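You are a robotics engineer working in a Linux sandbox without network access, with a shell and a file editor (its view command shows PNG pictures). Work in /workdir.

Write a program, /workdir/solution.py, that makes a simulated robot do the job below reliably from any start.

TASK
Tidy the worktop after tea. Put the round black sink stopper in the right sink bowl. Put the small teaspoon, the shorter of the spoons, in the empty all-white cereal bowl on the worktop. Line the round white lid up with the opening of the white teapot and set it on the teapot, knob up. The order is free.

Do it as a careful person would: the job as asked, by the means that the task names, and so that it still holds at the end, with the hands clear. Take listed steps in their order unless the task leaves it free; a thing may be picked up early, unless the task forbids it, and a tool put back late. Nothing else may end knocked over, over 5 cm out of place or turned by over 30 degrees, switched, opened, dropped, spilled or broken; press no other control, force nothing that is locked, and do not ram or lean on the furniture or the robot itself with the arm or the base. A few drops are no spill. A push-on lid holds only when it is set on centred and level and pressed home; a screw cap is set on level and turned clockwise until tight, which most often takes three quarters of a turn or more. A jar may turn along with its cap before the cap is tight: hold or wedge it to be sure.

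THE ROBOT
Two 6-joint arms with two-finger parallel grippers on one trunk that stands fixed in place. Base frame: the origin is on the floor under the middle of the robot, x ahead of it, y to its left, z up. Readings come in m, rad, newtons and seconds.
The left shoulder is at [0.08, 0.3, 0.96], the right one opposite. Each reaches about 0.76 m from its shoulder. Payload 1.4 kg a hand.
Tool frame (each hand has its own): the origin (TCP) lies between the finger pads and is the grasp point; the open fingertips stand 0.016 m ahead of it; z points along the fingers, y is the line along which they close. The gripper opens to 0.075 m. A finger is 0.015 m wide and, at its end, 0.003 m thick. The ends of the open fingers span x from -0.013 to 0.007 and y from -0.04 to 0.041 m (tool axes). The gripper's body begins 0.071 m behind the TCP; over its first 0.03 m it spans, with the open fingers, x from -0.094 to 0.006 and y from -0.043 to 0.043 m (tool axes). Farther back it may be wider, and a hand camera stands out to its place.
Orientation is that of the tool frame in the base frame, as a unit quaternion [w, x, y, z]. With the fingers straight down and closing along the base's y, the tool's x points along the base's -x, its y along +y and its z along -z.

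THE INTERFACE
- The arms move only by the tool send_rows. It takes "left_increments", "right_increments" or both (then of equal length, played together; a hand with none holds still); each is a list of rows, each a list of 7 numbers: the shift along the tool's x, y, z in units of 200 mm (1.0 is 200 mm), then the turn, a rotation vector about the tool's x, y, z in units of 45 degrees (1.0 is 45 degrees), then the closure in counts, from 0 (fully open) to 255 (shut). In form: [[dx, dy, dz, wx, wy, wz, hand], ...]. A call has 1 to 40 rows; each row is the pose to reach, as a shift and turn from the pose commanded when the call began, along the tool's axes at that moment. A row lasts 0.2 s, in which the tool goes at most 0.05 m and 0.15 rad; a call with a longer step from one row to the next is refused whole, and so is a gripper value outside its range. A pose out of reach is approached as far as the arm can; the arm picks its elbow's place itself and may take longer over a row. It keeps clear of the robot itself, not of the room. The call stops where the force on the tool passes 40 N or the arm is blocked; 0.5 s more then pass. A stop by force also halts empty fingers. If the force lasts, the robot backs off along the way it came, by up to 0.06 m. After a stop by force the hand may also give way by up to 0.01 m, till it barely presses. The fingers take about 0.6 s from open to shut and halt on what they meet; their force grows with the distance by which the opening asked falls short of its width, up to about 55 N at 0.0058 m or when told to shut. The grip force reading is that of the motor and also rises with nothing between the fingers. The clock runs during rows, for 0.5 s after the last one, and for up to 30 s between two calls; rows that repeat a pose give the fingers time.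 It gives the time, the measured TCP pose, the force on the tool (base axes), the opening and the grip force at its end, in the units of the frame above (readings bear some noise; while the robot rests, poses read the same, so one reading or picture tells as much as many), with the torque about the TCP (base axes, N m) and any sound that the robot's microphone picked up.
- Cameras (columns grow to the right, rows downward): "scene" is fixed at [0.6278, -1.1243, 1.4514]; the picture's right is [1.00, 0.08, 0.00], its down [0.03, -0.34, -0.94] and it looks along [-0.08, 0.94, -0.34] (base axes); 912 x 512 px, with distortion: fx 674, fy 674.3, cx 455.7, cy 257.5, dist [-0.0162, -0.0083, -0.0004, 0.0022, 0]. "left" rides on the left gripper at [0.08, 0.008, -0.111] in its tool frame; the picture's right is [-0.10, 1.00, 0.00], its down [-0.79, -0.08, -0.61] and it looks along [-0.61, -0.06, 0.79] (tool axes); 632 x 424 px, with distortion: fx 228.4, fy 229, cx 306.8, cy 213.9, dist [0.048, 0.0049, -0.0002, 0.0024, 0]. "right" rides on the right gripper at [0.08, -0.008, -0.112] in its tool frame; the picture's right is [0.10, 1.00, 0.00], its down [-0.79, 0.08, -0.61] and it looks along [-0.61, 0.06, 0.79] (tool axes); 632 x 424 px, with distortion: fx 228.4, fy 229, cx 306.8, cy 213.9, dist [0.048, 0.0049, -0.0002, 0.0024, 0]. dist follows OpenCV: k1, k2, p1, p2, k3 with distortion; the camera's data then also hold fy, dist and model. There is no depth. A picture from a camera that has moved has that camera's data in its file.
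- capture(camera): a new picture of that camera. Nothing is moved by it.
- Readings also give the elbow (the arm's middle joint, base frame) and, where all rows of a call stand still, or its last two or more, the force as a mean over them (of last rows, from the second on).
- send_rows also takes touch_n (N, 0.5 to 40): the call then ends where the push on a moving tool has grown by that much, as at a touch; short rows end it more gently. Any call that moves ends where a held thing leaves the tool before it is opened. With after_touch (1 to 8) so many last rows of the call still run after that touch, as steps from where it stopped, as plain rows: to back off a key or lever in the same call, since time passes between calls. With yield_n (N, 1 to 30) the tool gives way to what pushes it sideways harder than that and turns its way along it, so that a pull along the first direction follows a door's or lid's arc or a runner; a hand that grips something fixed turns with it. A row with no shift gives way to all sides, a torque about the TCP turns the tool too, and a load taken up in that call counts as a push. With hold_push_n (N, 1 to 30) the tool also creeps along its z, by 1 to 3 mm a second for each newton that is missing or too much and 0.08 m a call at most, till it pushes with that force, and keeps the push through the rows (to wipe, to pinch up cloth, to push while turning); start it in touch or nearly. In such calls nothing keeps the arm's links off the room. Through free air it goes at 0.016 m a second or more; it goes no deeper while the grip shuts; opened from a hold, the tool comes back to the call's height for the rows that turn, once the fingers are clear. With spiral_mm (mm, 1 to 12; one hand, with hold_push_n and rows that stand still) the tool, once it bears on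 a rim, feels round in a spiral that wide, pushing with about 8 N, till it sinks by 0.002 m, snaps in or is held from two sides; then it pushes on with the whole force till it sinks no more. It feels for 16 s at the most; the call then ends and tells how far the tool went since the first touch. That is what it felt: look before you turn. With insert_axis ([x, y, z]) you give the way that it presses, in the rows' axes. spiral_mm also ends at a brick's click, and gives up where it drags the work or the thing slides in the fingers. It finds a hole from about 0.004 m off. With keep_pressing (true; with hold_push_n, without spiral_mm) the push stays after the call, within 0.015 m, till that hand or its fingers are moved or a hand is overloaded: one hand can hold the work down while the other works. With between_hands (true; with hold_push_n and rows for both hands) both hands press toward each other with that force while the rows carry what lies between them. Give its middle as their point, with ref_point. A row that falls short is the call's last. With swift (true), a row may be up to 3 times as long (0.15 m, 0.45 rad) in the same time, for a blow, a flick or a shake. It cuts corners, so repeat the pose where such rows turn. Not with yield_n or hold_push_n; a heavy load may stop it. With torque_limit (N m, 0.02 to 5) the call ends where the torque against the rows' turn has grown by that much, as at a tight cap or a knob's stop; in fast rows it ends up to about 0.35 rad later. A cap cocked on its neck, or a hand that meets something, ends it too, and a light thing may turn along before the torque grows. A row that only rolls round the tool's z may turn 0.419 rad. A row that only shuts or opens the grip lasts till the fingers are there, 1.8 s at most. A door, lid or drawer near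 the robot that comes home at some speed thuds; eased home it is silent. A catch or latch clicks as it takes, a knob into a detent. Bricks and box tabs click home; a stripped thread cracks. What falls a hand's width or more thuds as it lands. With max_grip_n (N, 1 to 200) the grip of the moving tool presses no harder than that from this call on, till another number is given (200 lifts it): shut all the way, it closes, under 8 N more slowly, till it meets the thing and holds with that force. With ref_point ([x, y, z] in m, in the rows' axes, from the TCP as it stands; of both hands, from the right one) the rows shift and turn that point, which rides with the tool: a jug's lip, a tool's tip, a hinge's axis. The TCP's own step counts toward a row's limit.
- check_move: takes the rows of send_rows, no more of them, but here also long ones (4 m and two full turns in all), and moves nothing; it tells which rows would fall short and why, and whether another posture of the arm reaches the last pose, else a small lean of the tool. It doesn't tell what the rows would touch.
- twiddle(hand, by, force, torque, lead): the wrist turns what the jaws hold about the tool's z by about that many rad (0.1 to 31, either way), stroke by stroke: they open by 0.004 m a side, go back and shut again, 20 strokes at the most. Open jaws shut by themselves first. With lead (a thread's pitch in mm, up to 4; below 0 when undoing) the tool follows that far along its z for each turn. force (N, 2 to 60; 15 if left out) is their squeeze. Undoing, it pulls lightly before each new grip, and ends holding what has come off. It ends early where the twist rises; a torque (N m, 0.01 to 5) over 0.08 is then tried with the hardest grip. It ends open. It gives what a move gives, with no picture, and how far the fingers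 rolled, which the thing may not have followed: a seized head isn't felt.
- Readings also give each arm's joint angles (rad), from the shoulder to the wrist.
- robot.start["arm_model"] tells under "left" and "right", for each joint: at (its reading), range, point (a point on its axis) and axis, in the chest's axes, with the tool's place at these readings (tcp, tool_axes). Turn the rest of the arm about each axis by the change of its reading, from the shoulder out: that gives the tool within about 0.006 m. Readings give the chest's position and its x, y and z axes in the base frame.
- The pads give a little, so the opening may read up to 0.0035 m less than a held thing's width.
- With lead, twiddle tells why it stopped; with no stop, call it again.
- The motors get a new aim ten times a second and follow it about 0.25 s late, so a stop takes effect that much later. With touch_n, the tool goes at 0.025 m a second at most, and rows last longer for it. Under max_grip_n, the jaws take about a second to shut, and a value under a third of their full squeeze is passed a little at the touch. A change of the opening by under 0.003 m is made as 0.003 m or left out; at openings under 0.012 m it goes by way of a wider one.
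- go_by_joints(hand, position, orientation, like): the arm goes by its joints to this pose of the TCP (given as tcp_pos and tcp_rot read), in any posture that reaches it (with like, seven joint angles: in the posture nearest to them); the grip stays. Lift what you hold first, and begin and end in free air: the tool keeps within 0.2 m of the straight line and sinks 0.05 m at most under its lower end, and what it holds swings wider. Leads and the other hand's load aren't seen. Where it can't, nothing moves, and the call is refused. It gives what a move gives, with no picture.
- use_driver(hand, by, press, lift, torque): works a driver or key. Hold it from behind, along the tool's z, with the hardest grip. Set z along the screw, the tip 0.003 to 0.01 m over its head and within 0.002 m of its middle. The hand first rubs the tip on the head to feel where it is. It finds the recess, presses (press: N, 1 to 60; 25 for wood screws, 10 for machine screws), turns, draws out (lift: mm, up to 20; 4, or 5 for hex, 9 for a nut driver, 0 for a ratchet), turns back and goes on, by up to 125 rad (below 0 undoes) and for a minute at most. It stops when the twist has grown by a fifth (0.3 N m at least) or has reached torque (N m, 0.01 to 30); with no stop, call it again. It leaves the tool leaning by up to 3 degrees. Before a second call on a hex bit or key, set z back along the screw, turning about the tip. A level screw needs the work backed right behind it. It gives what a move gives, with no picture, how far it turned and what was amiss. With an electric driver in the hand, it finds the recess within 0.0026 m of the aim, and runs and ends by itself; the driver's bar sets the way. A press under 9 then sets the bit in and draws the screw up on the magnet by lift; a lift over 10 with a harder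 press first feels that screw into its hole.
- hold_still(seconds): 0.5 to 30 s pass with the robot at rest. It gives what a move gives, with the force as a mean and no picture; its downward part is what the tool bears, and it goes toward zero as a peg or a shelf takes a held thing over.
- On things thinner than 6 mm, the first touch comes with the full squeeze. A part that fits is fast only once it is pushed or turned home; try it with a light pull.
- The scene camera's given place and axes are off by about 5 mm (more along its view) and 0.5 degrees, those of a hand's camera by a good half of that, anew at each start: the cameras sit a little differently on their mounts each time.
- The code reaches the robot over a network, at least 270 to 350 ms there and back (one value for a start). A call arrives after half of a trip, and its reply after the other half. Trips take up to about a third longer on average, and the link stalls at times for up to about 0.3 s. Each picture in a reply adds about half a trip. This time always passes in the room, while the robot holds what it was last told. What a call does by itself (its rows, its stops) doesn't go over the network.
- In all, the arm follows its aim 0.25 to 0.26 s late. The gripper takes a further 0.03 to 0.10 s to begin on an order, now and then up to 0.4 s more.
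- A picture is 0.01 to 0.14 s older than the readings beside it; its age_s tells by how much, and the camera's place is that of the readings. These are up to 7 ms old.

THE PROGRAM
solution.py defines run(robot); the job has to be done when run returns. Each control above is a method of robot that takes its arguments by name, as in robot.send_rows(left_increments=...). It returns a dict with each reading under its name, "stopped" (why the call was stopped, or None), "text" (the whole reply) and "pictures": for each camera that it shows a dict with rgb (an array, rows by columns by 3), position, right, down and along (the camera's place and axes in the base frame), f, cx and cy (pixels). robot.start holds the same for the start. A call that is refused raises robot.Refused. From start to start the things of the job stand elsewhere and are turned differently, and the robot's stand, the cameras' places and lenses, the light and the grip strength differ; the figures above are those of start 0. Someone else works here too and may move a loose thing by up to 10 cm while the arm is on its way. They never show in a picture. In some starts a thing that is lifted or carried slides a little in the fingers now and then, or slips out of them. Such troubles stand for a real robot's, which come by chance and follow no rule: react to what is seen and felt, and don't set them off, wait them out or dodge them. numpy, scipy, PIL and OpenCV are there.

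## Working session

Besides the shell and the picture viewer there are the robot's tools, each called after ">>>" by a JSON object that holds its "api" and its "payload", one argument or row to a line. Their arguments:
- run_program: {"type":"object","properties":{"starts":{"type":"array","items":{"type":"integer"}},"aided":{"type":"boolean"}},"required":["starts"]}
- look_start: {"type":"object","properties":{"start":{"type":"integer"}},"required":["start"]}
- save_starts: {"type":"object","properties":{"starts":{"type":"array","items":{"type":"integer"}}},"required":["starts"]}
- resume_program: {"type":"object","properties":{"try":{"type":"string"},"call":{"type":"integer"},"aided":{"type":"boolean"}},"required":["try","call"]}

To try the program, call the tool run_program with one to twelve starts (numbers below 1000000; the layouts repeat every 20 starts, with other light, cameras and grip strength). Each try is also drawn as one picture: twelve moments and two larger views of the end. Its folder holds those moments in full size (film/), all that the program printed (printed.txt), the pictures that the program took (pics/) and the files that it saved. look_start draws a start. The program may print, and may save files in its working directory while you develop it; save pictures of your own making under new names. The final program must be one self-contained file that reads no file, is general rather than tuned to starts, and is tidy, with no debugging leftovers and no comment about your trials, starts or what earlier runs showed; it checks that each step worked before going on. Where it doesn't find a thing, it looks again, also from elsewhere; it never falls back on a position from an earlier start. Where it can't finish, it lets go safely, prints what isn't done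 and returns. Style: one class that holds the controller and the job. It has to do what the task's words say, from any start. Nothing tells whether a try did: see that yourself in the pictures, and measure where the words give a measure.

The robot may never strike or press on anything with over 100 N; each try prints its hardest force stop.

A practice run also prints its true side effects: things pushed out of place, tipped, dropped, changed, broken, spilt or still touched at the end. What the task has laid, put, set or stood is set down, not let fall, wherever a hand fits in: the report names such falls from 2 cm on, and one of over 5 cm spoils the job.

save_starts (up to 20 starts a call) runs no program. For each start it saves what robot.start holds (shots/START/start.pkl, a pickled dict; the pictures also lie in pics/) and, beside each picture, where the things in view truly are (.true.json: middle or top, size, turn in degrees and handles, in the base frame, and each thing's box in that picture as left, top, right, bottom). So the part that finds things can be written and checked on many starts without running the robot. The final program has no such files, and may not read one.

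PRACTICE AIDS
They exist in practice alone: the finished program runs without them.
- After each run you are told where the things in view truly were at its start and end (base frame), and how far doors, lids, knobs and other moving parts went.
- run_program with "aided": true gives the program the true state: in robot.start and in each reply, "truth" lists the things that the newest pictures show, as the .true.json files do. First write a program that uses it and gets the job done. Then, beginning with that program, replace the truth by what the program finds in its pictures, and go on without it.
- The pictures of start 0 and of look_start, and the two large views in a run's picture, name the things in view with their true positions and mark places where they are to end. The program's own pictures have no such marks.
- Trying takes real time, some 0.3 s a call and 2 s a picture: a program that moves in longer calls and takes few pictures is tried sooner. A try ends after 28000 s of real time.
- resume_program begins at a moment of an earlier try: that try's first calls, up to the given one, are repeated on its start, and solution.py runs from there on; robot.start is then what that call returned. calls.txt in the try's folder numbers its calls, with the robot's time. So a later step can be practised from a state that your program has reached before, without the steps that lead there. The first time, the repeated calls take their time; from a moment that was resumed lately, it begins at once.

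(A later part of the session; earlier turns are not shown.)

View /workdir/dev/sheet0.png

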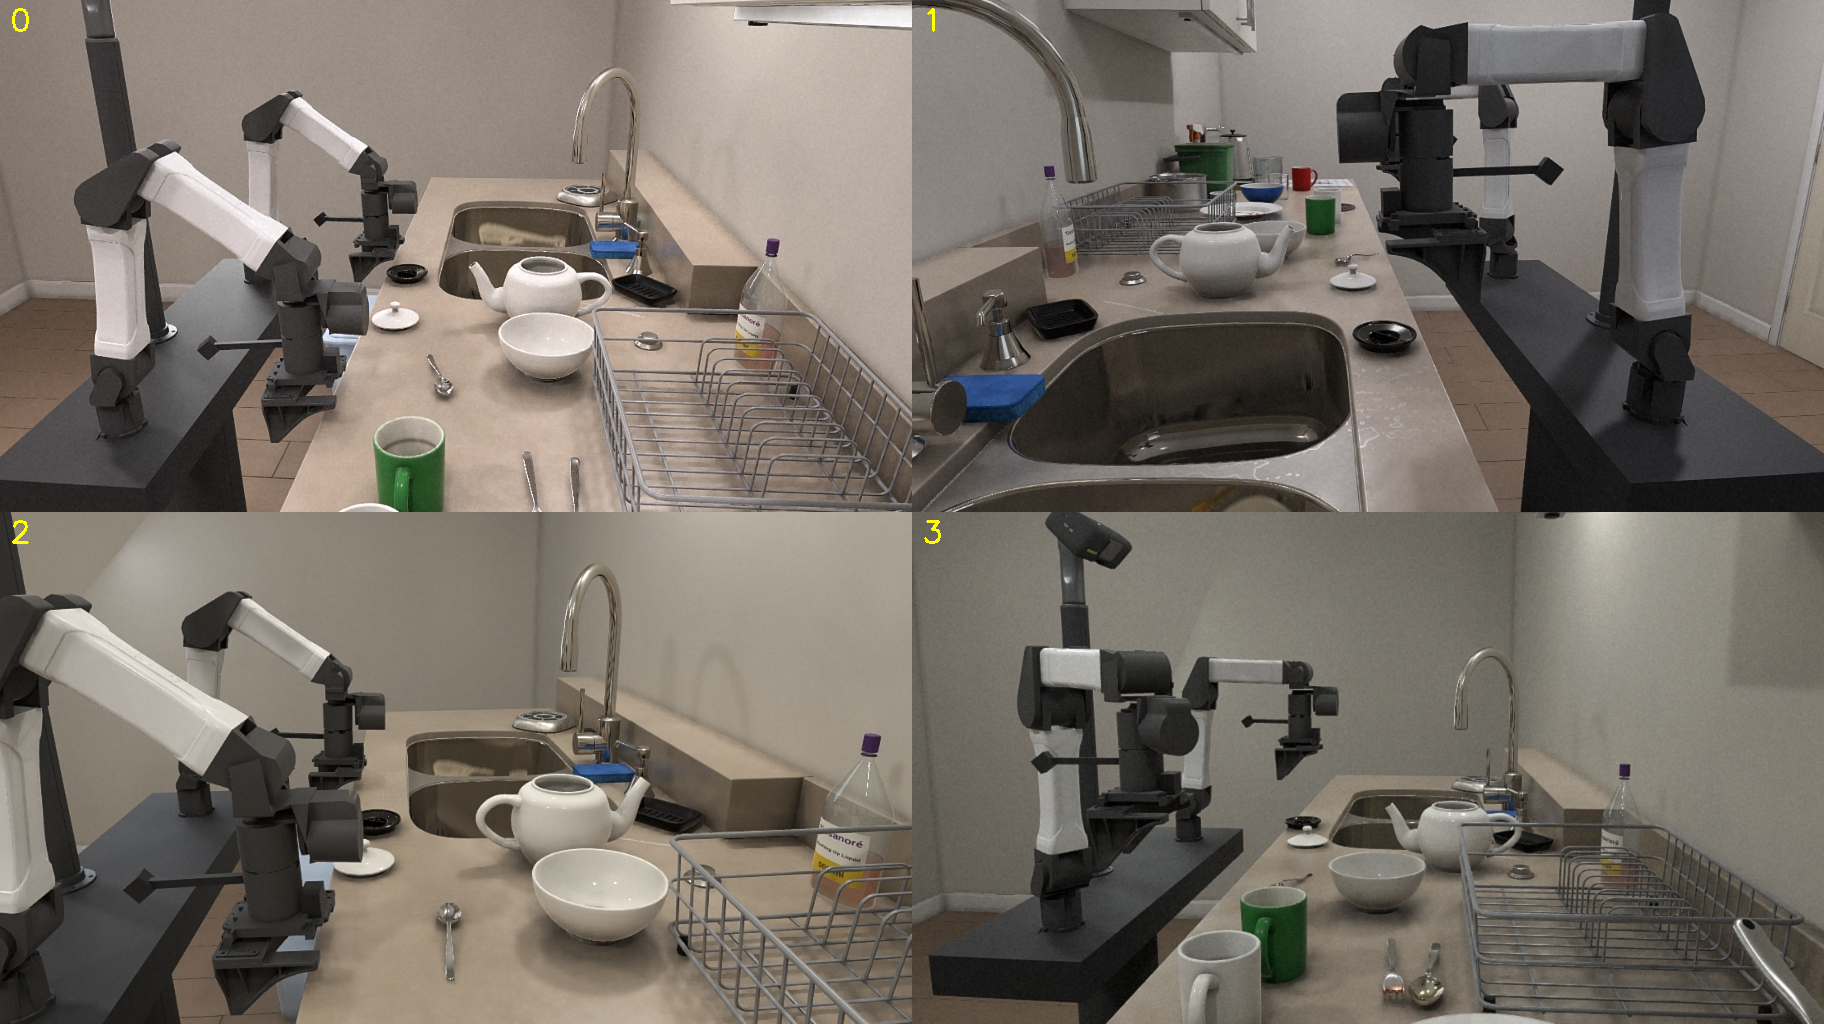

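View /workdir/dev/sheet1.png

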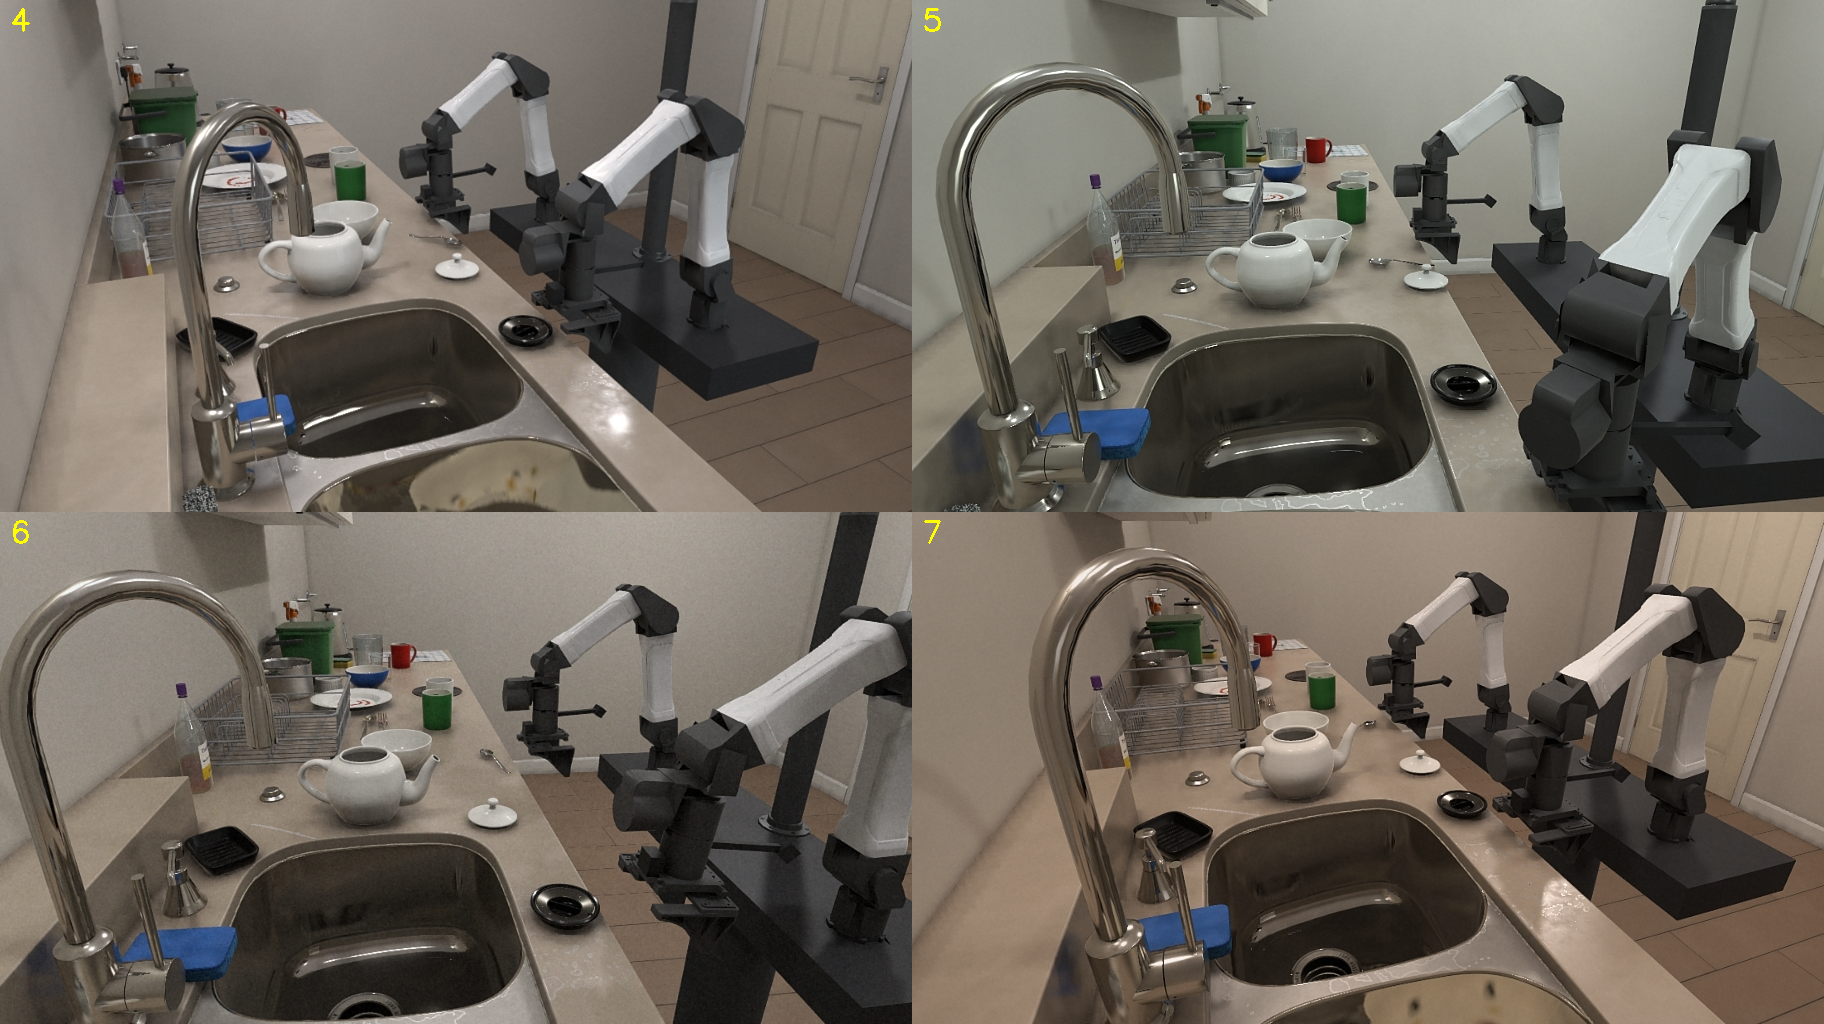

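View /workdir/dev/sheet2.png

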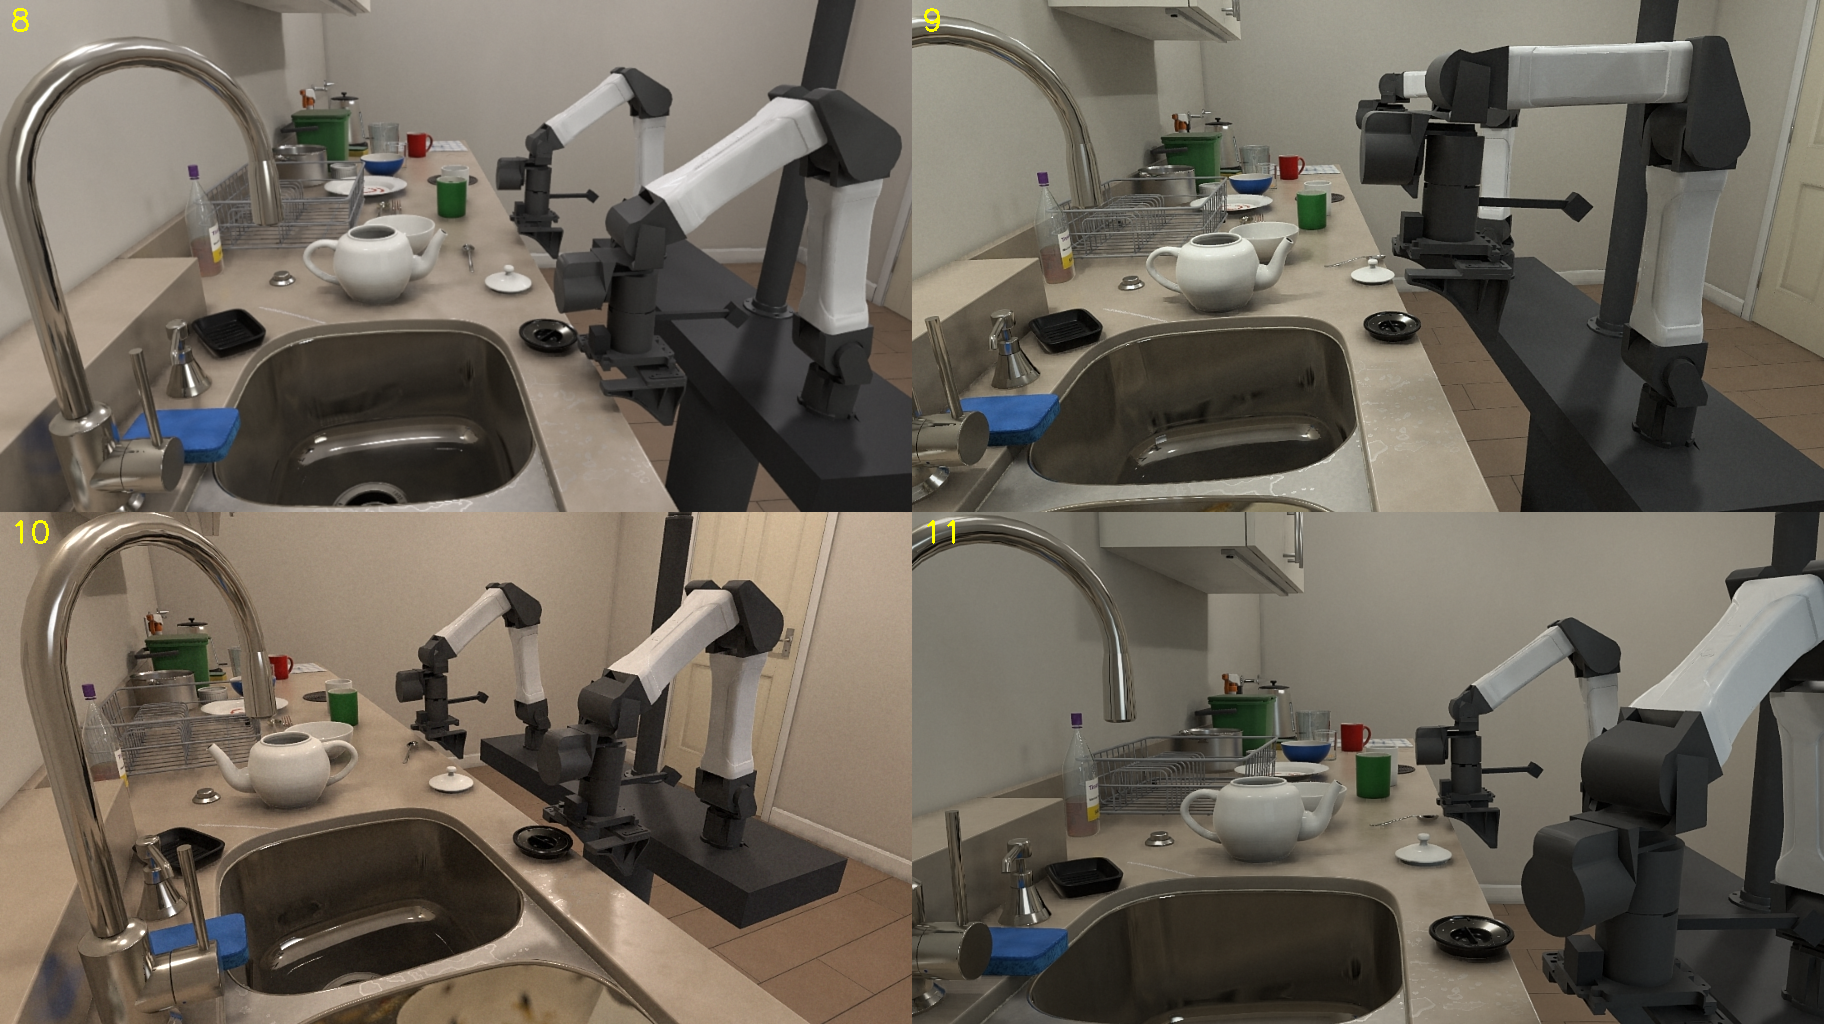

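View /workdir/dev/sheet3.png

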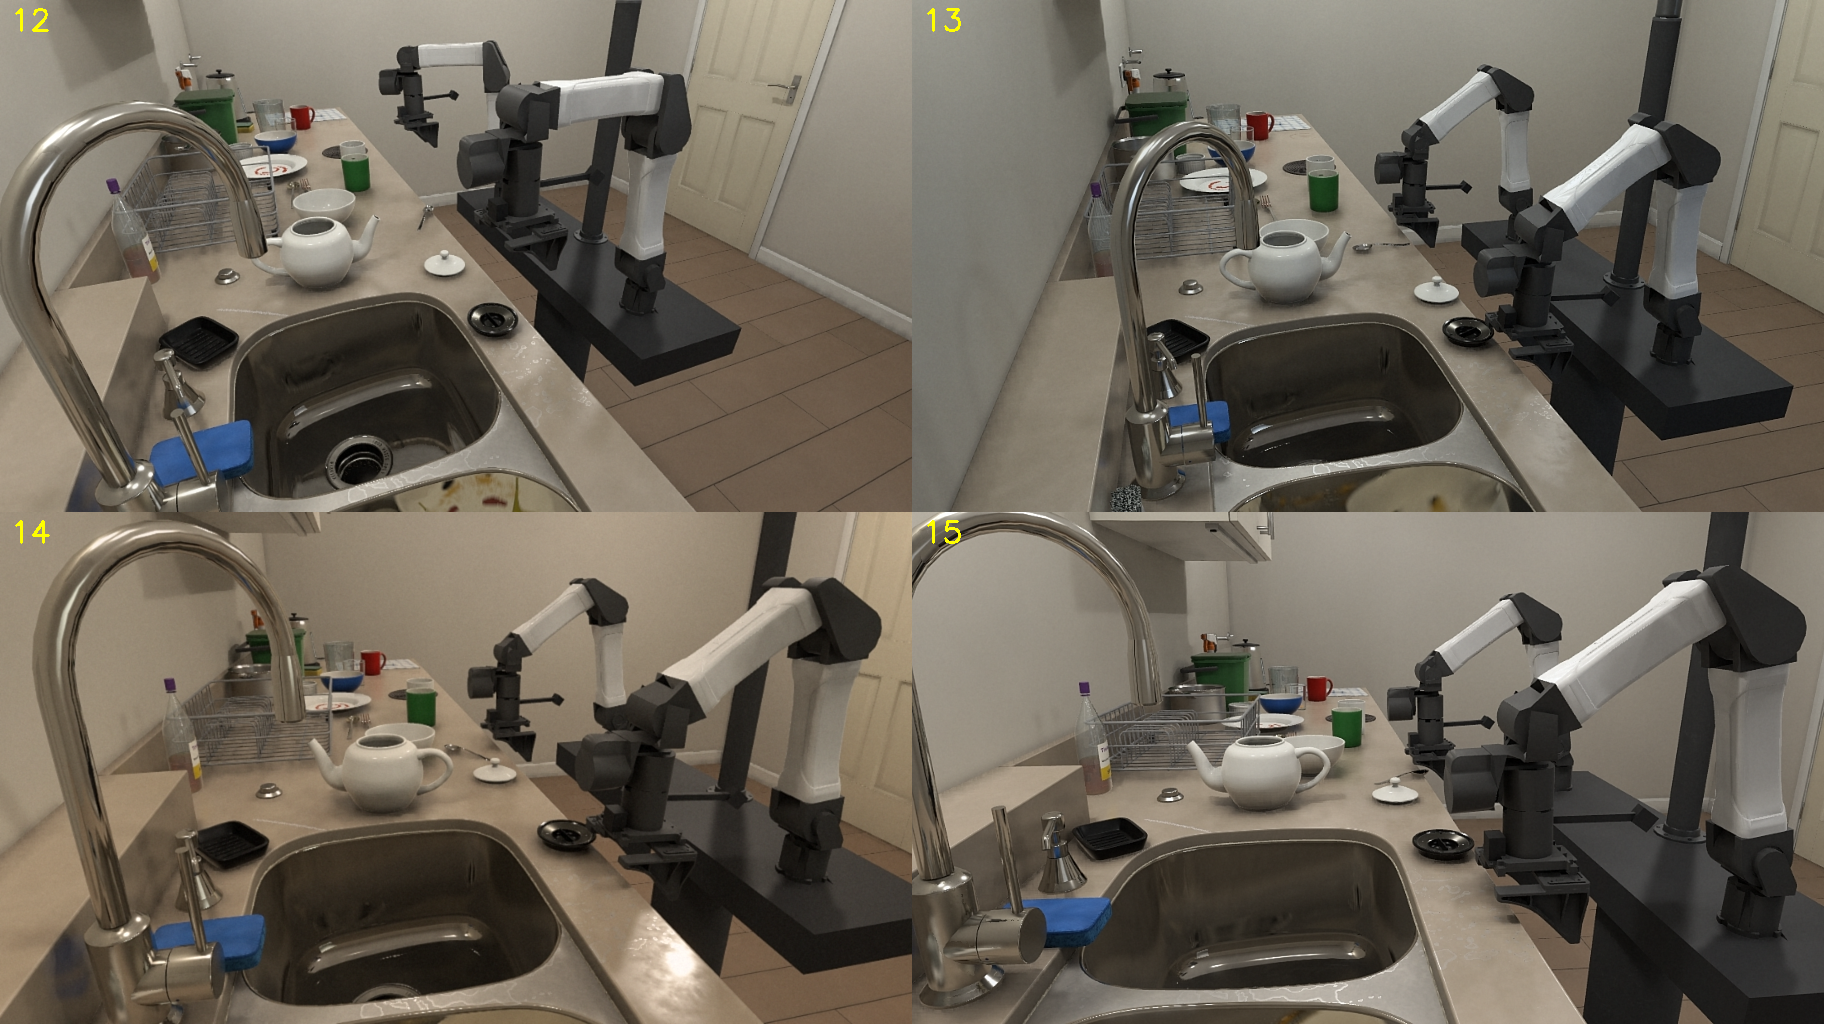

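View /workdir/dev/sheet4.png

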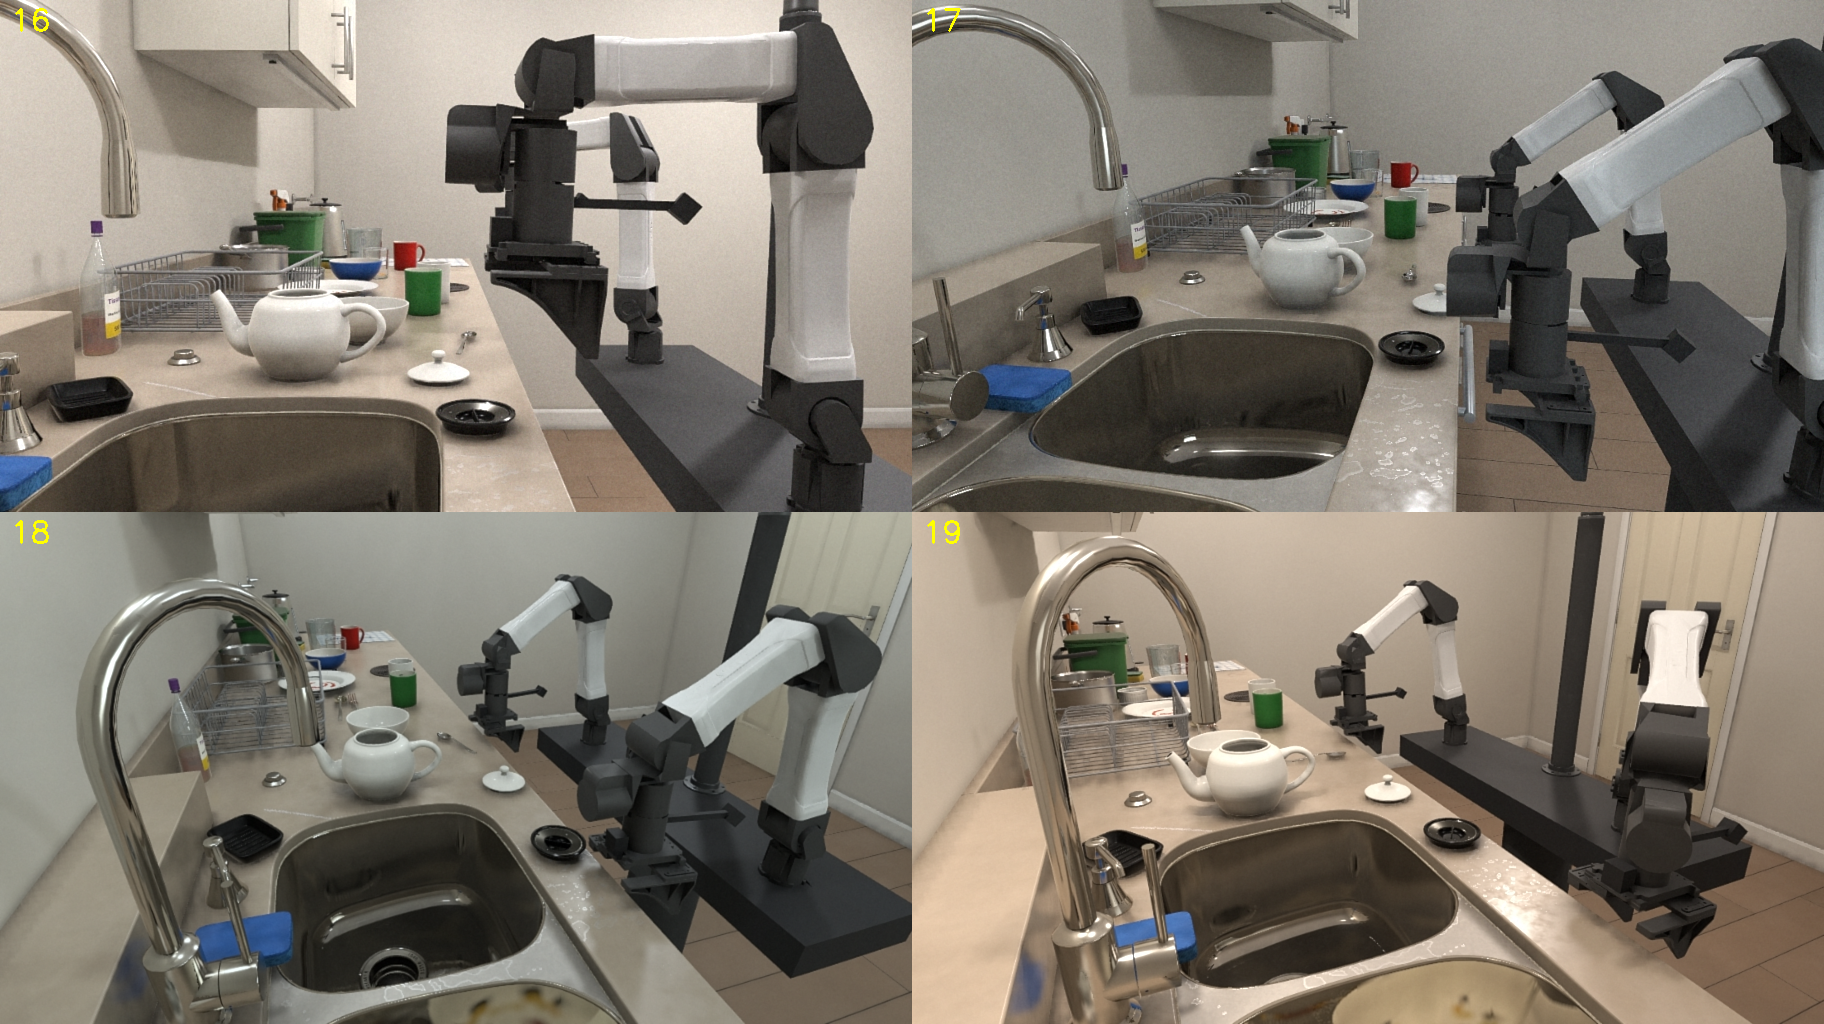

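```bash
cd /workdir
cat > dev/kin.py <<'E'
import numpy as np, pickle
from scipy.spatial.transform import Rotation as Rot
class Kin:
    def __init__(s, model, chest):
        s.at=np.array(model['at']); s.rng=np.array(model['range'])
        s.pt=np.array(model['point'])+chest; s.ax=np.array(model['axis'])
        s.tcp=np.array(model['tcp'])+chest
        s.R0=Rot.from_matrix(np.array(model['tool_axes']).T).as_matrix()
        s.idx=[i for i in range(7) if np.linalg.norm(s.ax[i])>.5]
    def fk(s,q,full=False):
        R=np.eye(3); t=np.zeros(3); P=[];A=[]
        for i in s.idx:
            a=R@s.ax[i]; a/=np.linalg.norm(a); p=R@s.pt[i]+t
            P.append(p);A.append(a)
            r=Rot.from_rotvec(a*(q[i]-s.at[i])).as_matrix()
            R=r@R; t=r@(t-p)+p
        if full: return R@s.tcp+t,R@s.R0,np.array(P),np.array(A)
        return R@s.tcp+t,R@s.R0
    def ik(s,p,R,q0=None,it=60):
        q=np.array(s.at if q0 is None else q0,float)
        for _ in range(it):
            pp,RR,P,A=s.fk(q,True)
            e=np.r_[p-pp,0.3*Rot.from_matrix(R@RR.T).as_rotvec()]
            if np.linalg.norm(e)<1e-5: break
            J=np.vstack([np.cross(A,pp-P).T,0.3*A.T])
            d=np.linalg.solve(J.T@J+1e-4*np.eye(6),J.T@e)
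            d*=min(1,0.3/np.abs(d).max())
            q[s.idx]+=d
            q=np.clip(q,s.rng[:,0],s.rng[:,1]); q[3]=max(q[3],0.26)
        return q,np.linalg.norm(e)
def tool(yaw,tilt,roll=0):
    return (Rot.from_euler('z',yaw,degrees=True)*Rot.from_euler('y',180-tilt,degrees=True)*Rot.from_euler('z',roll,degrees=True)).as_matrix()
E
cat > solution.py <<'E'
import sys, os, pickle, time
import numpy as np
from scipy.spatial.transform import Rotation as Rot
def tool(yaw,tilt,roll=0):
    return (Rot.from_euler('z',yaw,degrees=True)*Rot.from_euler('y',180-tilt,degrees=True)*Rot.from_euler('z',roll,degrees=True)).as_matrix()
def quat2R(q): return Rot.from_quat([q[1],q[2],q[3],q[0]]).as_matrix()
def run(robot):
    print(os.getcwd(), os.listdir('.'), os.path.exists('/workdir/dev/kin.py'))
    print([a for a in dir(robot) if not a.startswith('_')])
    log=[robot.start]
    cmd={h:(np.array(robot.start[h+'_tcp_pos']),quat2R(robot.start[h+'_tcp_rot'])) for h in('left','right')}
    def go(h,p,R,grip=0,**k):
        p0,R0=cmd[h]; p=np.array(p,float)
        d=R0.T@(p-p0); w=Rot.from_matrix(R0.T@R).as_rotvec()
        n=int(max(1,np.ceil(np.linalg.norm(d)/.03),np.ceil(np.linalg.norm(w)/.1)))
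        rows=[list(np.r_[d*i/n/.2,w*i/n/(np.pi/4),grip]) for i in range(1,n+1)]
        t=time.time()
        r=robot.send_rows(**{h+'_increments':rows},**k)
        cmd[h]=(p,R); log.append(r)
        Rm=quat2R(r[h+'_tcp_rot'])
        print(h,'err',np.round((np.array(r[h+'_tcp_pos'])-p)*1000,1),np.round(np.degrees(Rot.from_matrix(Rm@R.T).as_rotvec()),1),r[h+'_contact_force'],r['stopped'],list(r['pictures']),round(time.time()-t,1),r['clock'])
        return r
    def cap(c):
        r=robot.capture(camera=c); log.append(r); return r
    r=go('right',[.29,-.3,1.05],tool(0,0)); print(r['text']); print(r.keys())
    go('left',[.29,.3,1.05],tool(0,0))
    print(robot.check_move(left_increments=[[-2,0,0,0,0,0,0]])['text'])
    go('right',[.5,-.2,1.08],tool(0,30)); r=cap('right'); print(r['text'])
    go('right',[.5,-.2,1.12],tool(0,30)); cap('right')
    go('right',[.42,-.05,1.08],tool(30,0)); cap('right')
    go('right',[.45,-.2,1.05],tool(0,0)); cap('right')
    go('right',[.3,-.3,1.1],tool(0,0)); cap('right')
    go('left',[.45,.2,1.05],tool(0,0)); cap('left')
    go('left',[.47,.2,1.0],tool(0,0)); cap('left')
    go('left',[.6,.27,1.05],tool(0,45)); cap('left')
    go('left',[.5,.27,1.1],tool(0,20,90)); cap('left'); cap('scene')
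    pickle.dump(log,open('log.pkl','wb'))
E
```

```text
(no output)
```

>>> {"api": "run_program", "payload": {
  "starts": [0],
  "aided": true
}}

```text
start 0: the program ran to its end; ended at 29 s after 22 calls; force stops 0; side effects: none; picture: runs/002_start0/film.png
truly, at the start (base frame, m): sink stopper middle [0.427, 0.199, 0.918], turned 68.0 degrees; teaspoon middle [0.532, -0.207, 0.917], turned -73.0 degrees; cereal bowl middle [0.7, -0.18, 0.944], turned -90.0 degrees; teapot lid middle [0.436, -0.019, 0.93], turned -46.0 degrees; teapot middle [0.696, -0.01, 0.969], turned 0.0 degrees; dishwasher program dial middle [0.39, -0.221, 0.777], turned to 0.0 degrees (shut 0.0, open 240.0); dishwasher power button middle [0.399, -0.163, 0.771], slid to -0.0 (shut 0.0, open 0.002); dishwasher start button middle [0.399, -0.499, 0.771], slid to -0.0 (shut 0.0, open 0.002); dirty mug middle [0.53, -0.518, 0.957], turned -90.0 degrees; right sink cupboard door middle [0.411, 0.219, 0.495], turned to 0.0 degrees (shut 0.0, open 100.0); dirty mug middle [0.51, -0.668, 0.957], turned -90.0 degrees; dirty fork middle [0.672, -0.49, 0.921], turned -86.0 degrees; dishwasher door middle [0.436, -0.261, 0.467], turned to -0.0 degrees (shut 0.0, open 88.0)
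truly, at the end (base frame, m): sink stopper middle [0.427, 0.199, 0.918], turned 68.0 degrees; right sink bowl top [0.675, 0.277, 0.686], turned -90.0 degrees; teaspoon middle [0.532, -0.207, 0.917], turned -73.0 degrees; cereal bowl middle [0.7, -0.18, 0.944], turned -90.0 degrees; teapot lid middle [0.436, -0.019, 0.93], turned -46.0 degrees; teapot middle [0.696, -0.01, 0.969], turned 0.0 degrees; dishwasher program dial middle [0.39, -0.221, 0.777], turned to 0.0 degrees (shut 0.0, open 240.0); dirty mug middle [0.53, -0.518, 0.957], turned -90.0 degrees; dishwasher start button middle [0.399, -0.499, 0.771], slid to -0.0 (shut 0.0, open 0.002); dishwasher power button middle [0.399, -0.163, 0.771], slid to -0.0 (shut 0.0, open 0.002); dirty mug middle [0.51, -0.668, 0.957], turned -90.0 degrees; dirty fork middle [0.672, -0.49, 0.921], turned -86.0 degrees
truly, parts that move: dishwasher program dial turns from 0 (shut) to 240 (open) degrees: 0 at the start, 0 to 0 on the way, 0 at the end; dishwasher power button slides from 0 (shut) to 2 (open) mm: -0 at the start, -0 to -0 on the way, -0 at the end; dishwasher start button slides from 0 (shut) to 2 (open) mm: -0 at the start, -0 to -0 on the way, -0 at the end; right sink cupboard door turns from 0 (shut) to 100 (open) degrees: 0 at the start, 0 to 0 on the way, 0 at the end; dishwasher door turns from 0 (shut) to 88 (open) degrees: -0 at the start, -0 to -0 on the way, -0 at the end; disposer button slides from 0 (shut) to 6 (open) mm: -0 at the start, -0 to -0 on the way, -0 at the end; tap lever turns from 0 (shut) to 30 (open) degrees: 0 at the start, 0 to 0 on the way, 0 at the end; tap heat knob turns from 0 (shut) to 60 (open) degrees: 0 at the start, 0 to 0 on the way, 0 at the end
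.2 0. ] [-1.3, 0.7, -2.2] None [] 1.1 1.9
clock: 1.9
left_tcp_pos: [0.3056, 0.3, 0.8853]
left_tcp_rot: [0.0, 0.005, 1.0, 0.003]
left_contact_force: [-0.7, 0.0, 0.3]
left_wrist_torque: [-0.01, -0.01, 0.01]
left_gripper_width: 0.075
left_grasp_force: 0.1
left_joint angles: [0.007, 0.138, 0.0, 2.065, 0.939, 1.578, -0.005]
left_elbow: [0.116, 0.2998, 1.222]
right_tcp_pos: [0.2918, -0.2992, 1.032]
right_tcp_rot: [-0.002, 0.0, 1.0, 0.0]
right_contact_force: [-1.3, 0.7, -2.2]
right_wrist_torque: [0.02, -0.06, 0.02]
right_gripper_width: 0.075
right_grasp_force: 0.2
right_joint angles: [0.003, 0.033, 0.0, 1.585, 1.527, 1.571, 0.002]
right_elbow: [0.089, -0.3, 1.2241]
right hand out of reach, approached as far as the arm can: row 6 (row 6: joint 4 at its end (1 is at the shoulder); short by 0.016 m and 0.0 rad)
right joints allow a turn about the tool's z of: [1.571, -1.571]
chest position: [0.0001, -0.0001, 0.96]
chest axes: [[1.0, 0.0, 0.0], [0.0, 1.0, 0.0], [0.0, 0.0, 1.0]]
dict_keys(['stopped', 'text', 'clock', 'left_tcp_pos', 'left_tcp_rot', 'left_contact_force', 'left_wrist_torque', 'left_gripper_width', 'left_grasp_force', 'left_joint angles', 'left_elbow', 'right_tcp_pos', 'right_tcp_rot', 'right_contact_force', 'right_wrist_torque', 'right_gripper_width', 'right_grasp_force', 'right_joint angles', 'right_elbow', 'right hand out of reach, approached as far as the arm can', "right joints allow a turn about the tool's z of", 'chest position', 'chest axes', 'truth', 'pictures'])
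left err [ -0.4   0.3 -18.9] [ 0.2  0.6 -0.5] [-0.7, -0.2, -1.7] None [] 1.2 4.0
left hand would fall short: row 1 (row 1: joint 4 at its end (1 is at the shoulder); short by 0.37 m and 0.0 rad; no clear posture reaches the last pose from here)
right err [  0.7  -0.2 -14.2] [ 0.3 -0.   0.3] [-8.7, -3.4, -6.4] None [] 1.3 6.8
taken
right err [  1.2  -0.1 -14. ] [ 0.1 -0.5  0. ] [4.6, 0.0, 3.2] None [] 0.8 8.7
right err [  80.6 -149.3   21.3] [  7.8 -28.8 -29. ] [2.5, 0.4, 2.1] None [] 0.6 10.3
right err [  24.7 -142.4   -1.6] [  7.4 -28.4 -28.3] [5.4, -0.6, 3.3] None [] 1.1 13.0
right err [ -4.1 -55.9 -92.9] [  7.6 -29.3 -28.8] [3.6, -1.0, 2.5] None [] 1.3 15.8
left err [-131.    81.2  -16.9] [ 0.1 -0.6 -0.2] [-3.1, 1.5, -2.0] None [] 0.8 17.6
left err [-128.7   80.2  -15. ] [ 0.1 -1.1  0. ] [2.3, 0.2, 2.7] None [] 0.8 19.5
left err [-130.7   80.5  -19. ] [-0.   0.1  0.1] [4.4, -0.1, 2.6] None [] 1.4 22.7
left err [-129.1   81.1  -22. ] [-0.4  0.2  0.2] [0.0, 1.0, -3.4] None [] 2.1 27.5
```

```bash
cd /workdir; ls -R runs/002_start0 | head -70; head -5 runs/002_start0/printed.txt; cat runs/002_start0/calls.txt | cut -c1-200; python3 -c "
import pickle
L=pickle.load(open('runs/002_start0/log.pkl','rb'))
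for r in L[1:]:
    print([l for l in r['text'].split('\n') if 'reach' in l or 'allow' in l or 'short' in l], list(r.keys()) if len(r)<8 else '')
print(L[4]['truth'])
"
```

```text
runs/002_start0:
calls.txt
film
film.png
log.pkl
pics
printed.txt
solution.py

runs/002_start0/film:
00_0s.png
01_7s.png
02_7s.png
03_13s.png
04_13s.png
05_18s.png
06_18s.png
07_28s.png
08_28s.png
09_28s.png
10_28s.png
11_29s.png

runs/002_start0/pics:
000_left.json
000_left.png
000_right.json
000_right.png
000_scene.json
000_scene.png
006_right.json
006_right.png
008_right.json
008_right.png
010_right.json
010_right.png
013_right.json
013_right.png
015_right.json
015_right.png
017_left.json
017_left.png
020_left.json
020_left.png
022_left.json
022_left.png
025_left.json
025_left.png
026_scene.json
026_scene.png
/workdir/runs/002_start0 ['.link', 'solution.py', 'printed.txt', 'pics'] True
['Refused', 'start']
right err [  1.8   0.8 -18. ] [0.  0.2 0. ] [-1.3, 0.7, -2.2] None [] 1.1 1.9
clock: 1.9
left_tcp_pos: [0.3056, 0.3, 0.8853]
1 1.9 s send_rows
2 4.0 s send_rows
3 4.4 s check_move
4 6.8 s send_rows
5 7.2 s capture
6 8.7 s send_rows
7 9.0 s capture
8 10.3 s send_rows
9 10.7 s capture
10 13.0 s send_rows
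11 13.4 s capture
12 15.8 s send_rows
13 16.1 s capture
14 17.6 s send_rows
15 18.1 s capture
16 19.5 s send_rows
17 19.9 s capture
18 22.7 s send_rows
19 23.1 s capture
20 27.5 s send_rows
21 27.8 s capture
22 28.4 s capture
['right hand out of reach, approached as far as the arm can: row 6 (row 6: joint 4 at its end (1 is at the shoulder); short by 0.016 m and 0.0 rad)', "right joints allow a turn about the tool's z of: [1.571, -1.571]"] 
['left hand out of reach, approached as far as the arm can: row 6 (row 6: joint 4 at its end (1 is at the shoulder); short by 0.016 m and 0.0 rad)', "left joints allow a turn about the tool's z of: [1.571, -1.571]"] 
["right joints allow a turn about the tool's z of: [1.745, -2.269]"] 
[] ['stopped', 'text', 'taken', 'truth', 'pictures']
["right joints allow a turn about the tool's z of: [1.92, -2.269]"] 
[] ['stopped', 'text', 'taken', 'truth', 'pictures']
['right hand out of reach, approached as far as the arm can: row 1 (row 1: joint 4 at its end (1 is at the shoulder); short by 0.019 m and 0.087 rad)', "right joints allow a turn about the tool's z of: [1.92, -2.269]"] 
[] ['stopped', 'text', 'taken', 'truth', 'pictures']
["right joints allow a turn about the tool's z of: [1.745, -2.443]"] 
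[] ['stopped', 'text', 'taken', 'truth', 'pictures']
["right joints allow a turn about the tool's z of: [1.92, -2.443]"] 
[] ['stopped', 'text', 'taken', 'truth', 'pictures']
['left hand out of reach, approached as far as the arm can: row 2 (row 2: joint 4 at its end (1 is at the shoulder); short by 0.019 m and 0.0 rad)', "left joints allow a turn about the tool's z of: [2.269, -2.094]"] 
[] ['stopped', 'text', 'taken', 'truth', 'pictures']
["left joints allow a turn about the tool's z of: [2.269, -2.094]"] 
[] ['stopped', 'text', 'taken', 'truth', 'pictures']
["left joints allow a turn about the tool's z of: [1.92, -2.269]"] 
[] ['stopped', 'text', 'taken', 'truth', 'pictures']
["left joints allow a turn about the tool's z of: [0.349, -3.84]"] 
[] ['stopped', 'text', 'taken', 'truth', 'pictures']
[] ['stopped', 'text', 'taken', 'truth', 'pictures']
[{'name': 'sink stopper', 'centre': [0.427, 0.199, 0.918], 'size': [0.089, 0.089, 0.017], 'yaw': 68.0, 'tilt': 0, 'foot_top_z': [0.91, 0.927]}, {'name': 'teaspoon', 'centre': [0.532, -0.207, 0.917], 'size': [0.14, 0.029, 0.014], 'yaw': -73.0, 'tilt': 0, 'foot_top_z': [0.91, 0.924], 'handles': [[0.526, -0.188, 0.917]]}, {'name': 'cereal bowl', 'centre': [0.7, -0.18, 0.944], 'size': [0.15, 0.148, 0.068], 'yaw': -90.0, 'tilt': 0, 'foot_top_z': [0.91, 0.978]}, {'name': 'teapot lid', 'centre': [0.436, -0.019, 0.93], 'size': [0.086, 0.086, 0.04], 'yaw': -46.0, 'tilt': 0, 'foot_top_z': [0.91, 0.95], 'handles': [[0.436, -0.019, 0.946]]}, {'name': 'teapot', 'centre': [0.696, -0.01, 0.969], 'size': [0.253, 0.14, 0.119], 'yaw': 0.0, 'tilt': 0, 'foot_top_z': [0.91, 1.029], 'handles': [[0.817, -0.01, 0.978]]}, {'name': 'dirty mug', 'centre': [0.53, -0.518, 0.957], 'size': [0.116, 0.078, 0.095], 'yaw': -90.0, 'tilt': 0, 'foot_top_z': [0.91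, 1.005], 'handles': [[0.53, -0.572, 0.965]]}, {'name': 'dirty fork', 'centre': [0.672, -0.49, 0.921], 'size': [0.195, 0.025, 0.022], 'yaw': -86.0, 'tilt': 0, 'foot_top_z': [0.91, 0.932], 'handles': [[0.67, -0.463, 0.917]]}, {'name': 'dirty spoon', 'centre': [0.718, -0.495, 0.919], 'size': [0.189, 0.039, 0.018], 'yaw': -95.0, 'tilt': 0, 'foot_top_z': [0.91, 0.928], 'handles': [[0.72, -0.469, 0.918]]}, {'name': 'disposer button', 'centre': [0.88, -0.075, 0.923], 'handles': [[0.88, -0.075, 0.928]], 'moves': 'slides', 'axis': [0.0, 0.0, -1.0], 'now': -0.0, 'shut_open': [0.0, 0.006]}]
```

View /workdir/runs/002_start0/film.png

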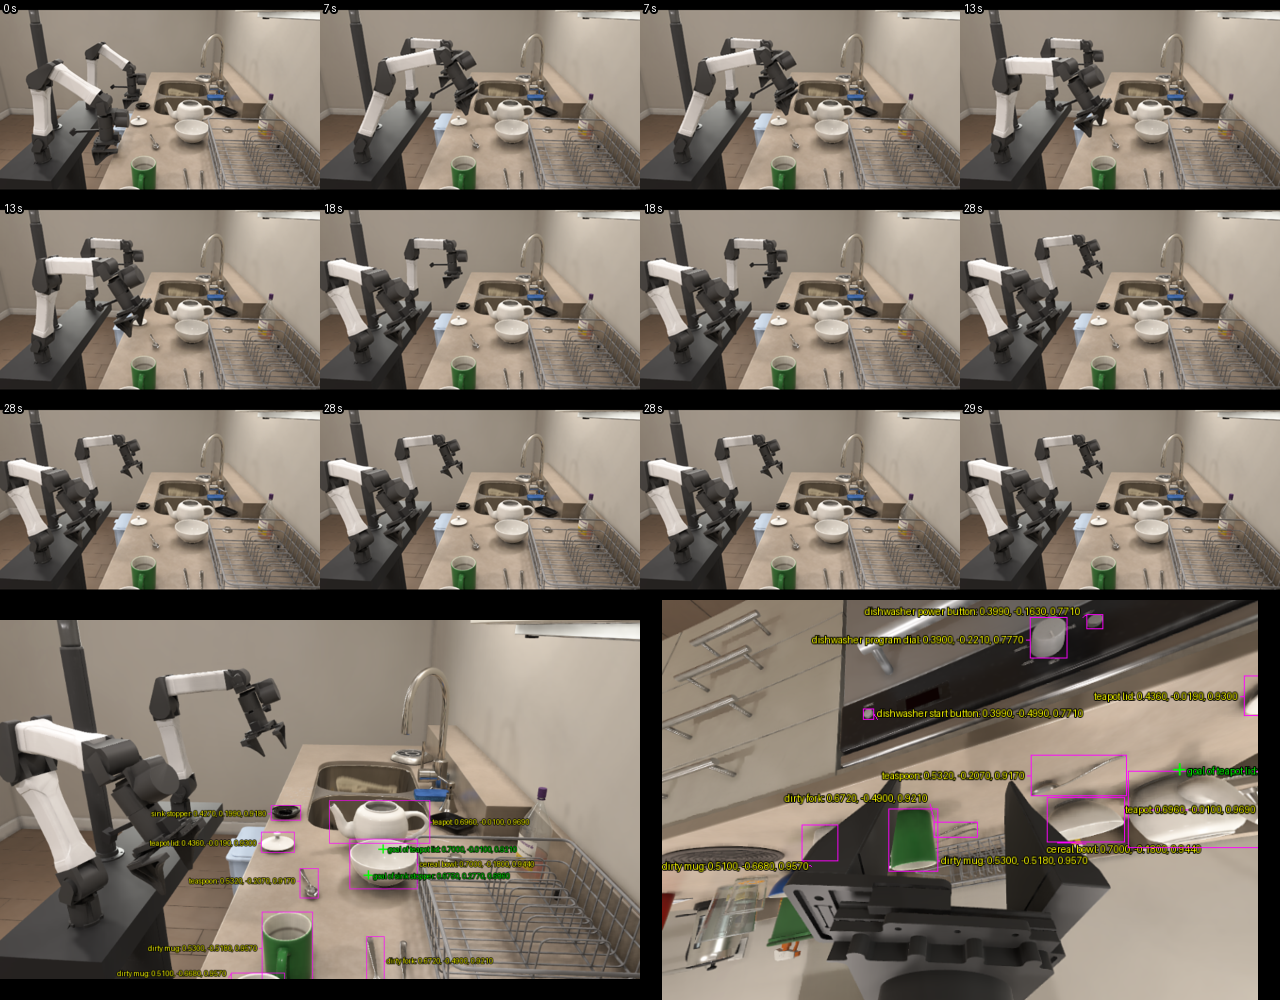

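```bash
cd /workdir; cat > dev/mont.py <<'E'
import sys, cv2, numpy as np, os
# usage: mont.py out cols scale rot(0/1) files...
out,cols,sc,rot=sys.argv[1],int(sys.argv[2]),float(sys.argv[3]),int(sys.argv[4])
ims=[]
for f in sys.argv[5:]:
    im=cv2.imread(f)
    if rot and 'scene' not in f and 'film' not in f: im=im[::-1,::-1].copy()
    im=cv2.resize(im,None,fx=sc,fy=sc,interpolation=cv2.INTER_AREA if sc<1 else cv2.INTER_CUBIC)
    cv2.putText(im,os.path.basename(f)[:-4],(5,15),0,.5,(0,255,255),1); ims.append(im)
H=max(i.shape[0] for i in ims); W=max(i.shape[1] for i in ims)
ims=[cv2.copyMakeBorder(i,0,H-i.shape[0],0,W-i.shape[1],0) for i in ims]
while len(ims)%cols: ims.append(np.zeros_like(ims[0]))
cv2.imwrite(out,np.vstack([np.hstack(ims[i:i+cols]) for i in range(0,len(ims),cols)]))
E
cd runs/002_start0/pics; python3 ../../../dev/mont.py /workdir/dev/m.png 2 1 1 006_right.png 008_right.png 022_left.png 025_left.png; cd ..; python3 -c "
import pickle
L=pickle.load(open('log.pkl','rb'))
print(L[4]['pictures']['right'].keys(), L[4]['taken'])
"; ls pics | wc -l; cat pics/006_right.json
```

```text
dict_keys(['position', 'right', 'down', 'along', 'f', 'cx', 'cy', 'fy', 'dist', 'model', 'age_s', 'rgb']) 
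26
{"position": [0.3754, -0.2084, 1.1233], "right": [-0.0901, 0.9949, -0.045], "down": [0.3739, 0.0756, 0.9244], "along": [0.923, 0.0664, -0.3788], "f": 228.4, "cx": 306.8, "cy": 213.9, "fy": 229.0, "dist": [0.048, 0.0049, -0.0002, 0.0024, 0], "model": "radial", "age_s": 0.074}
```

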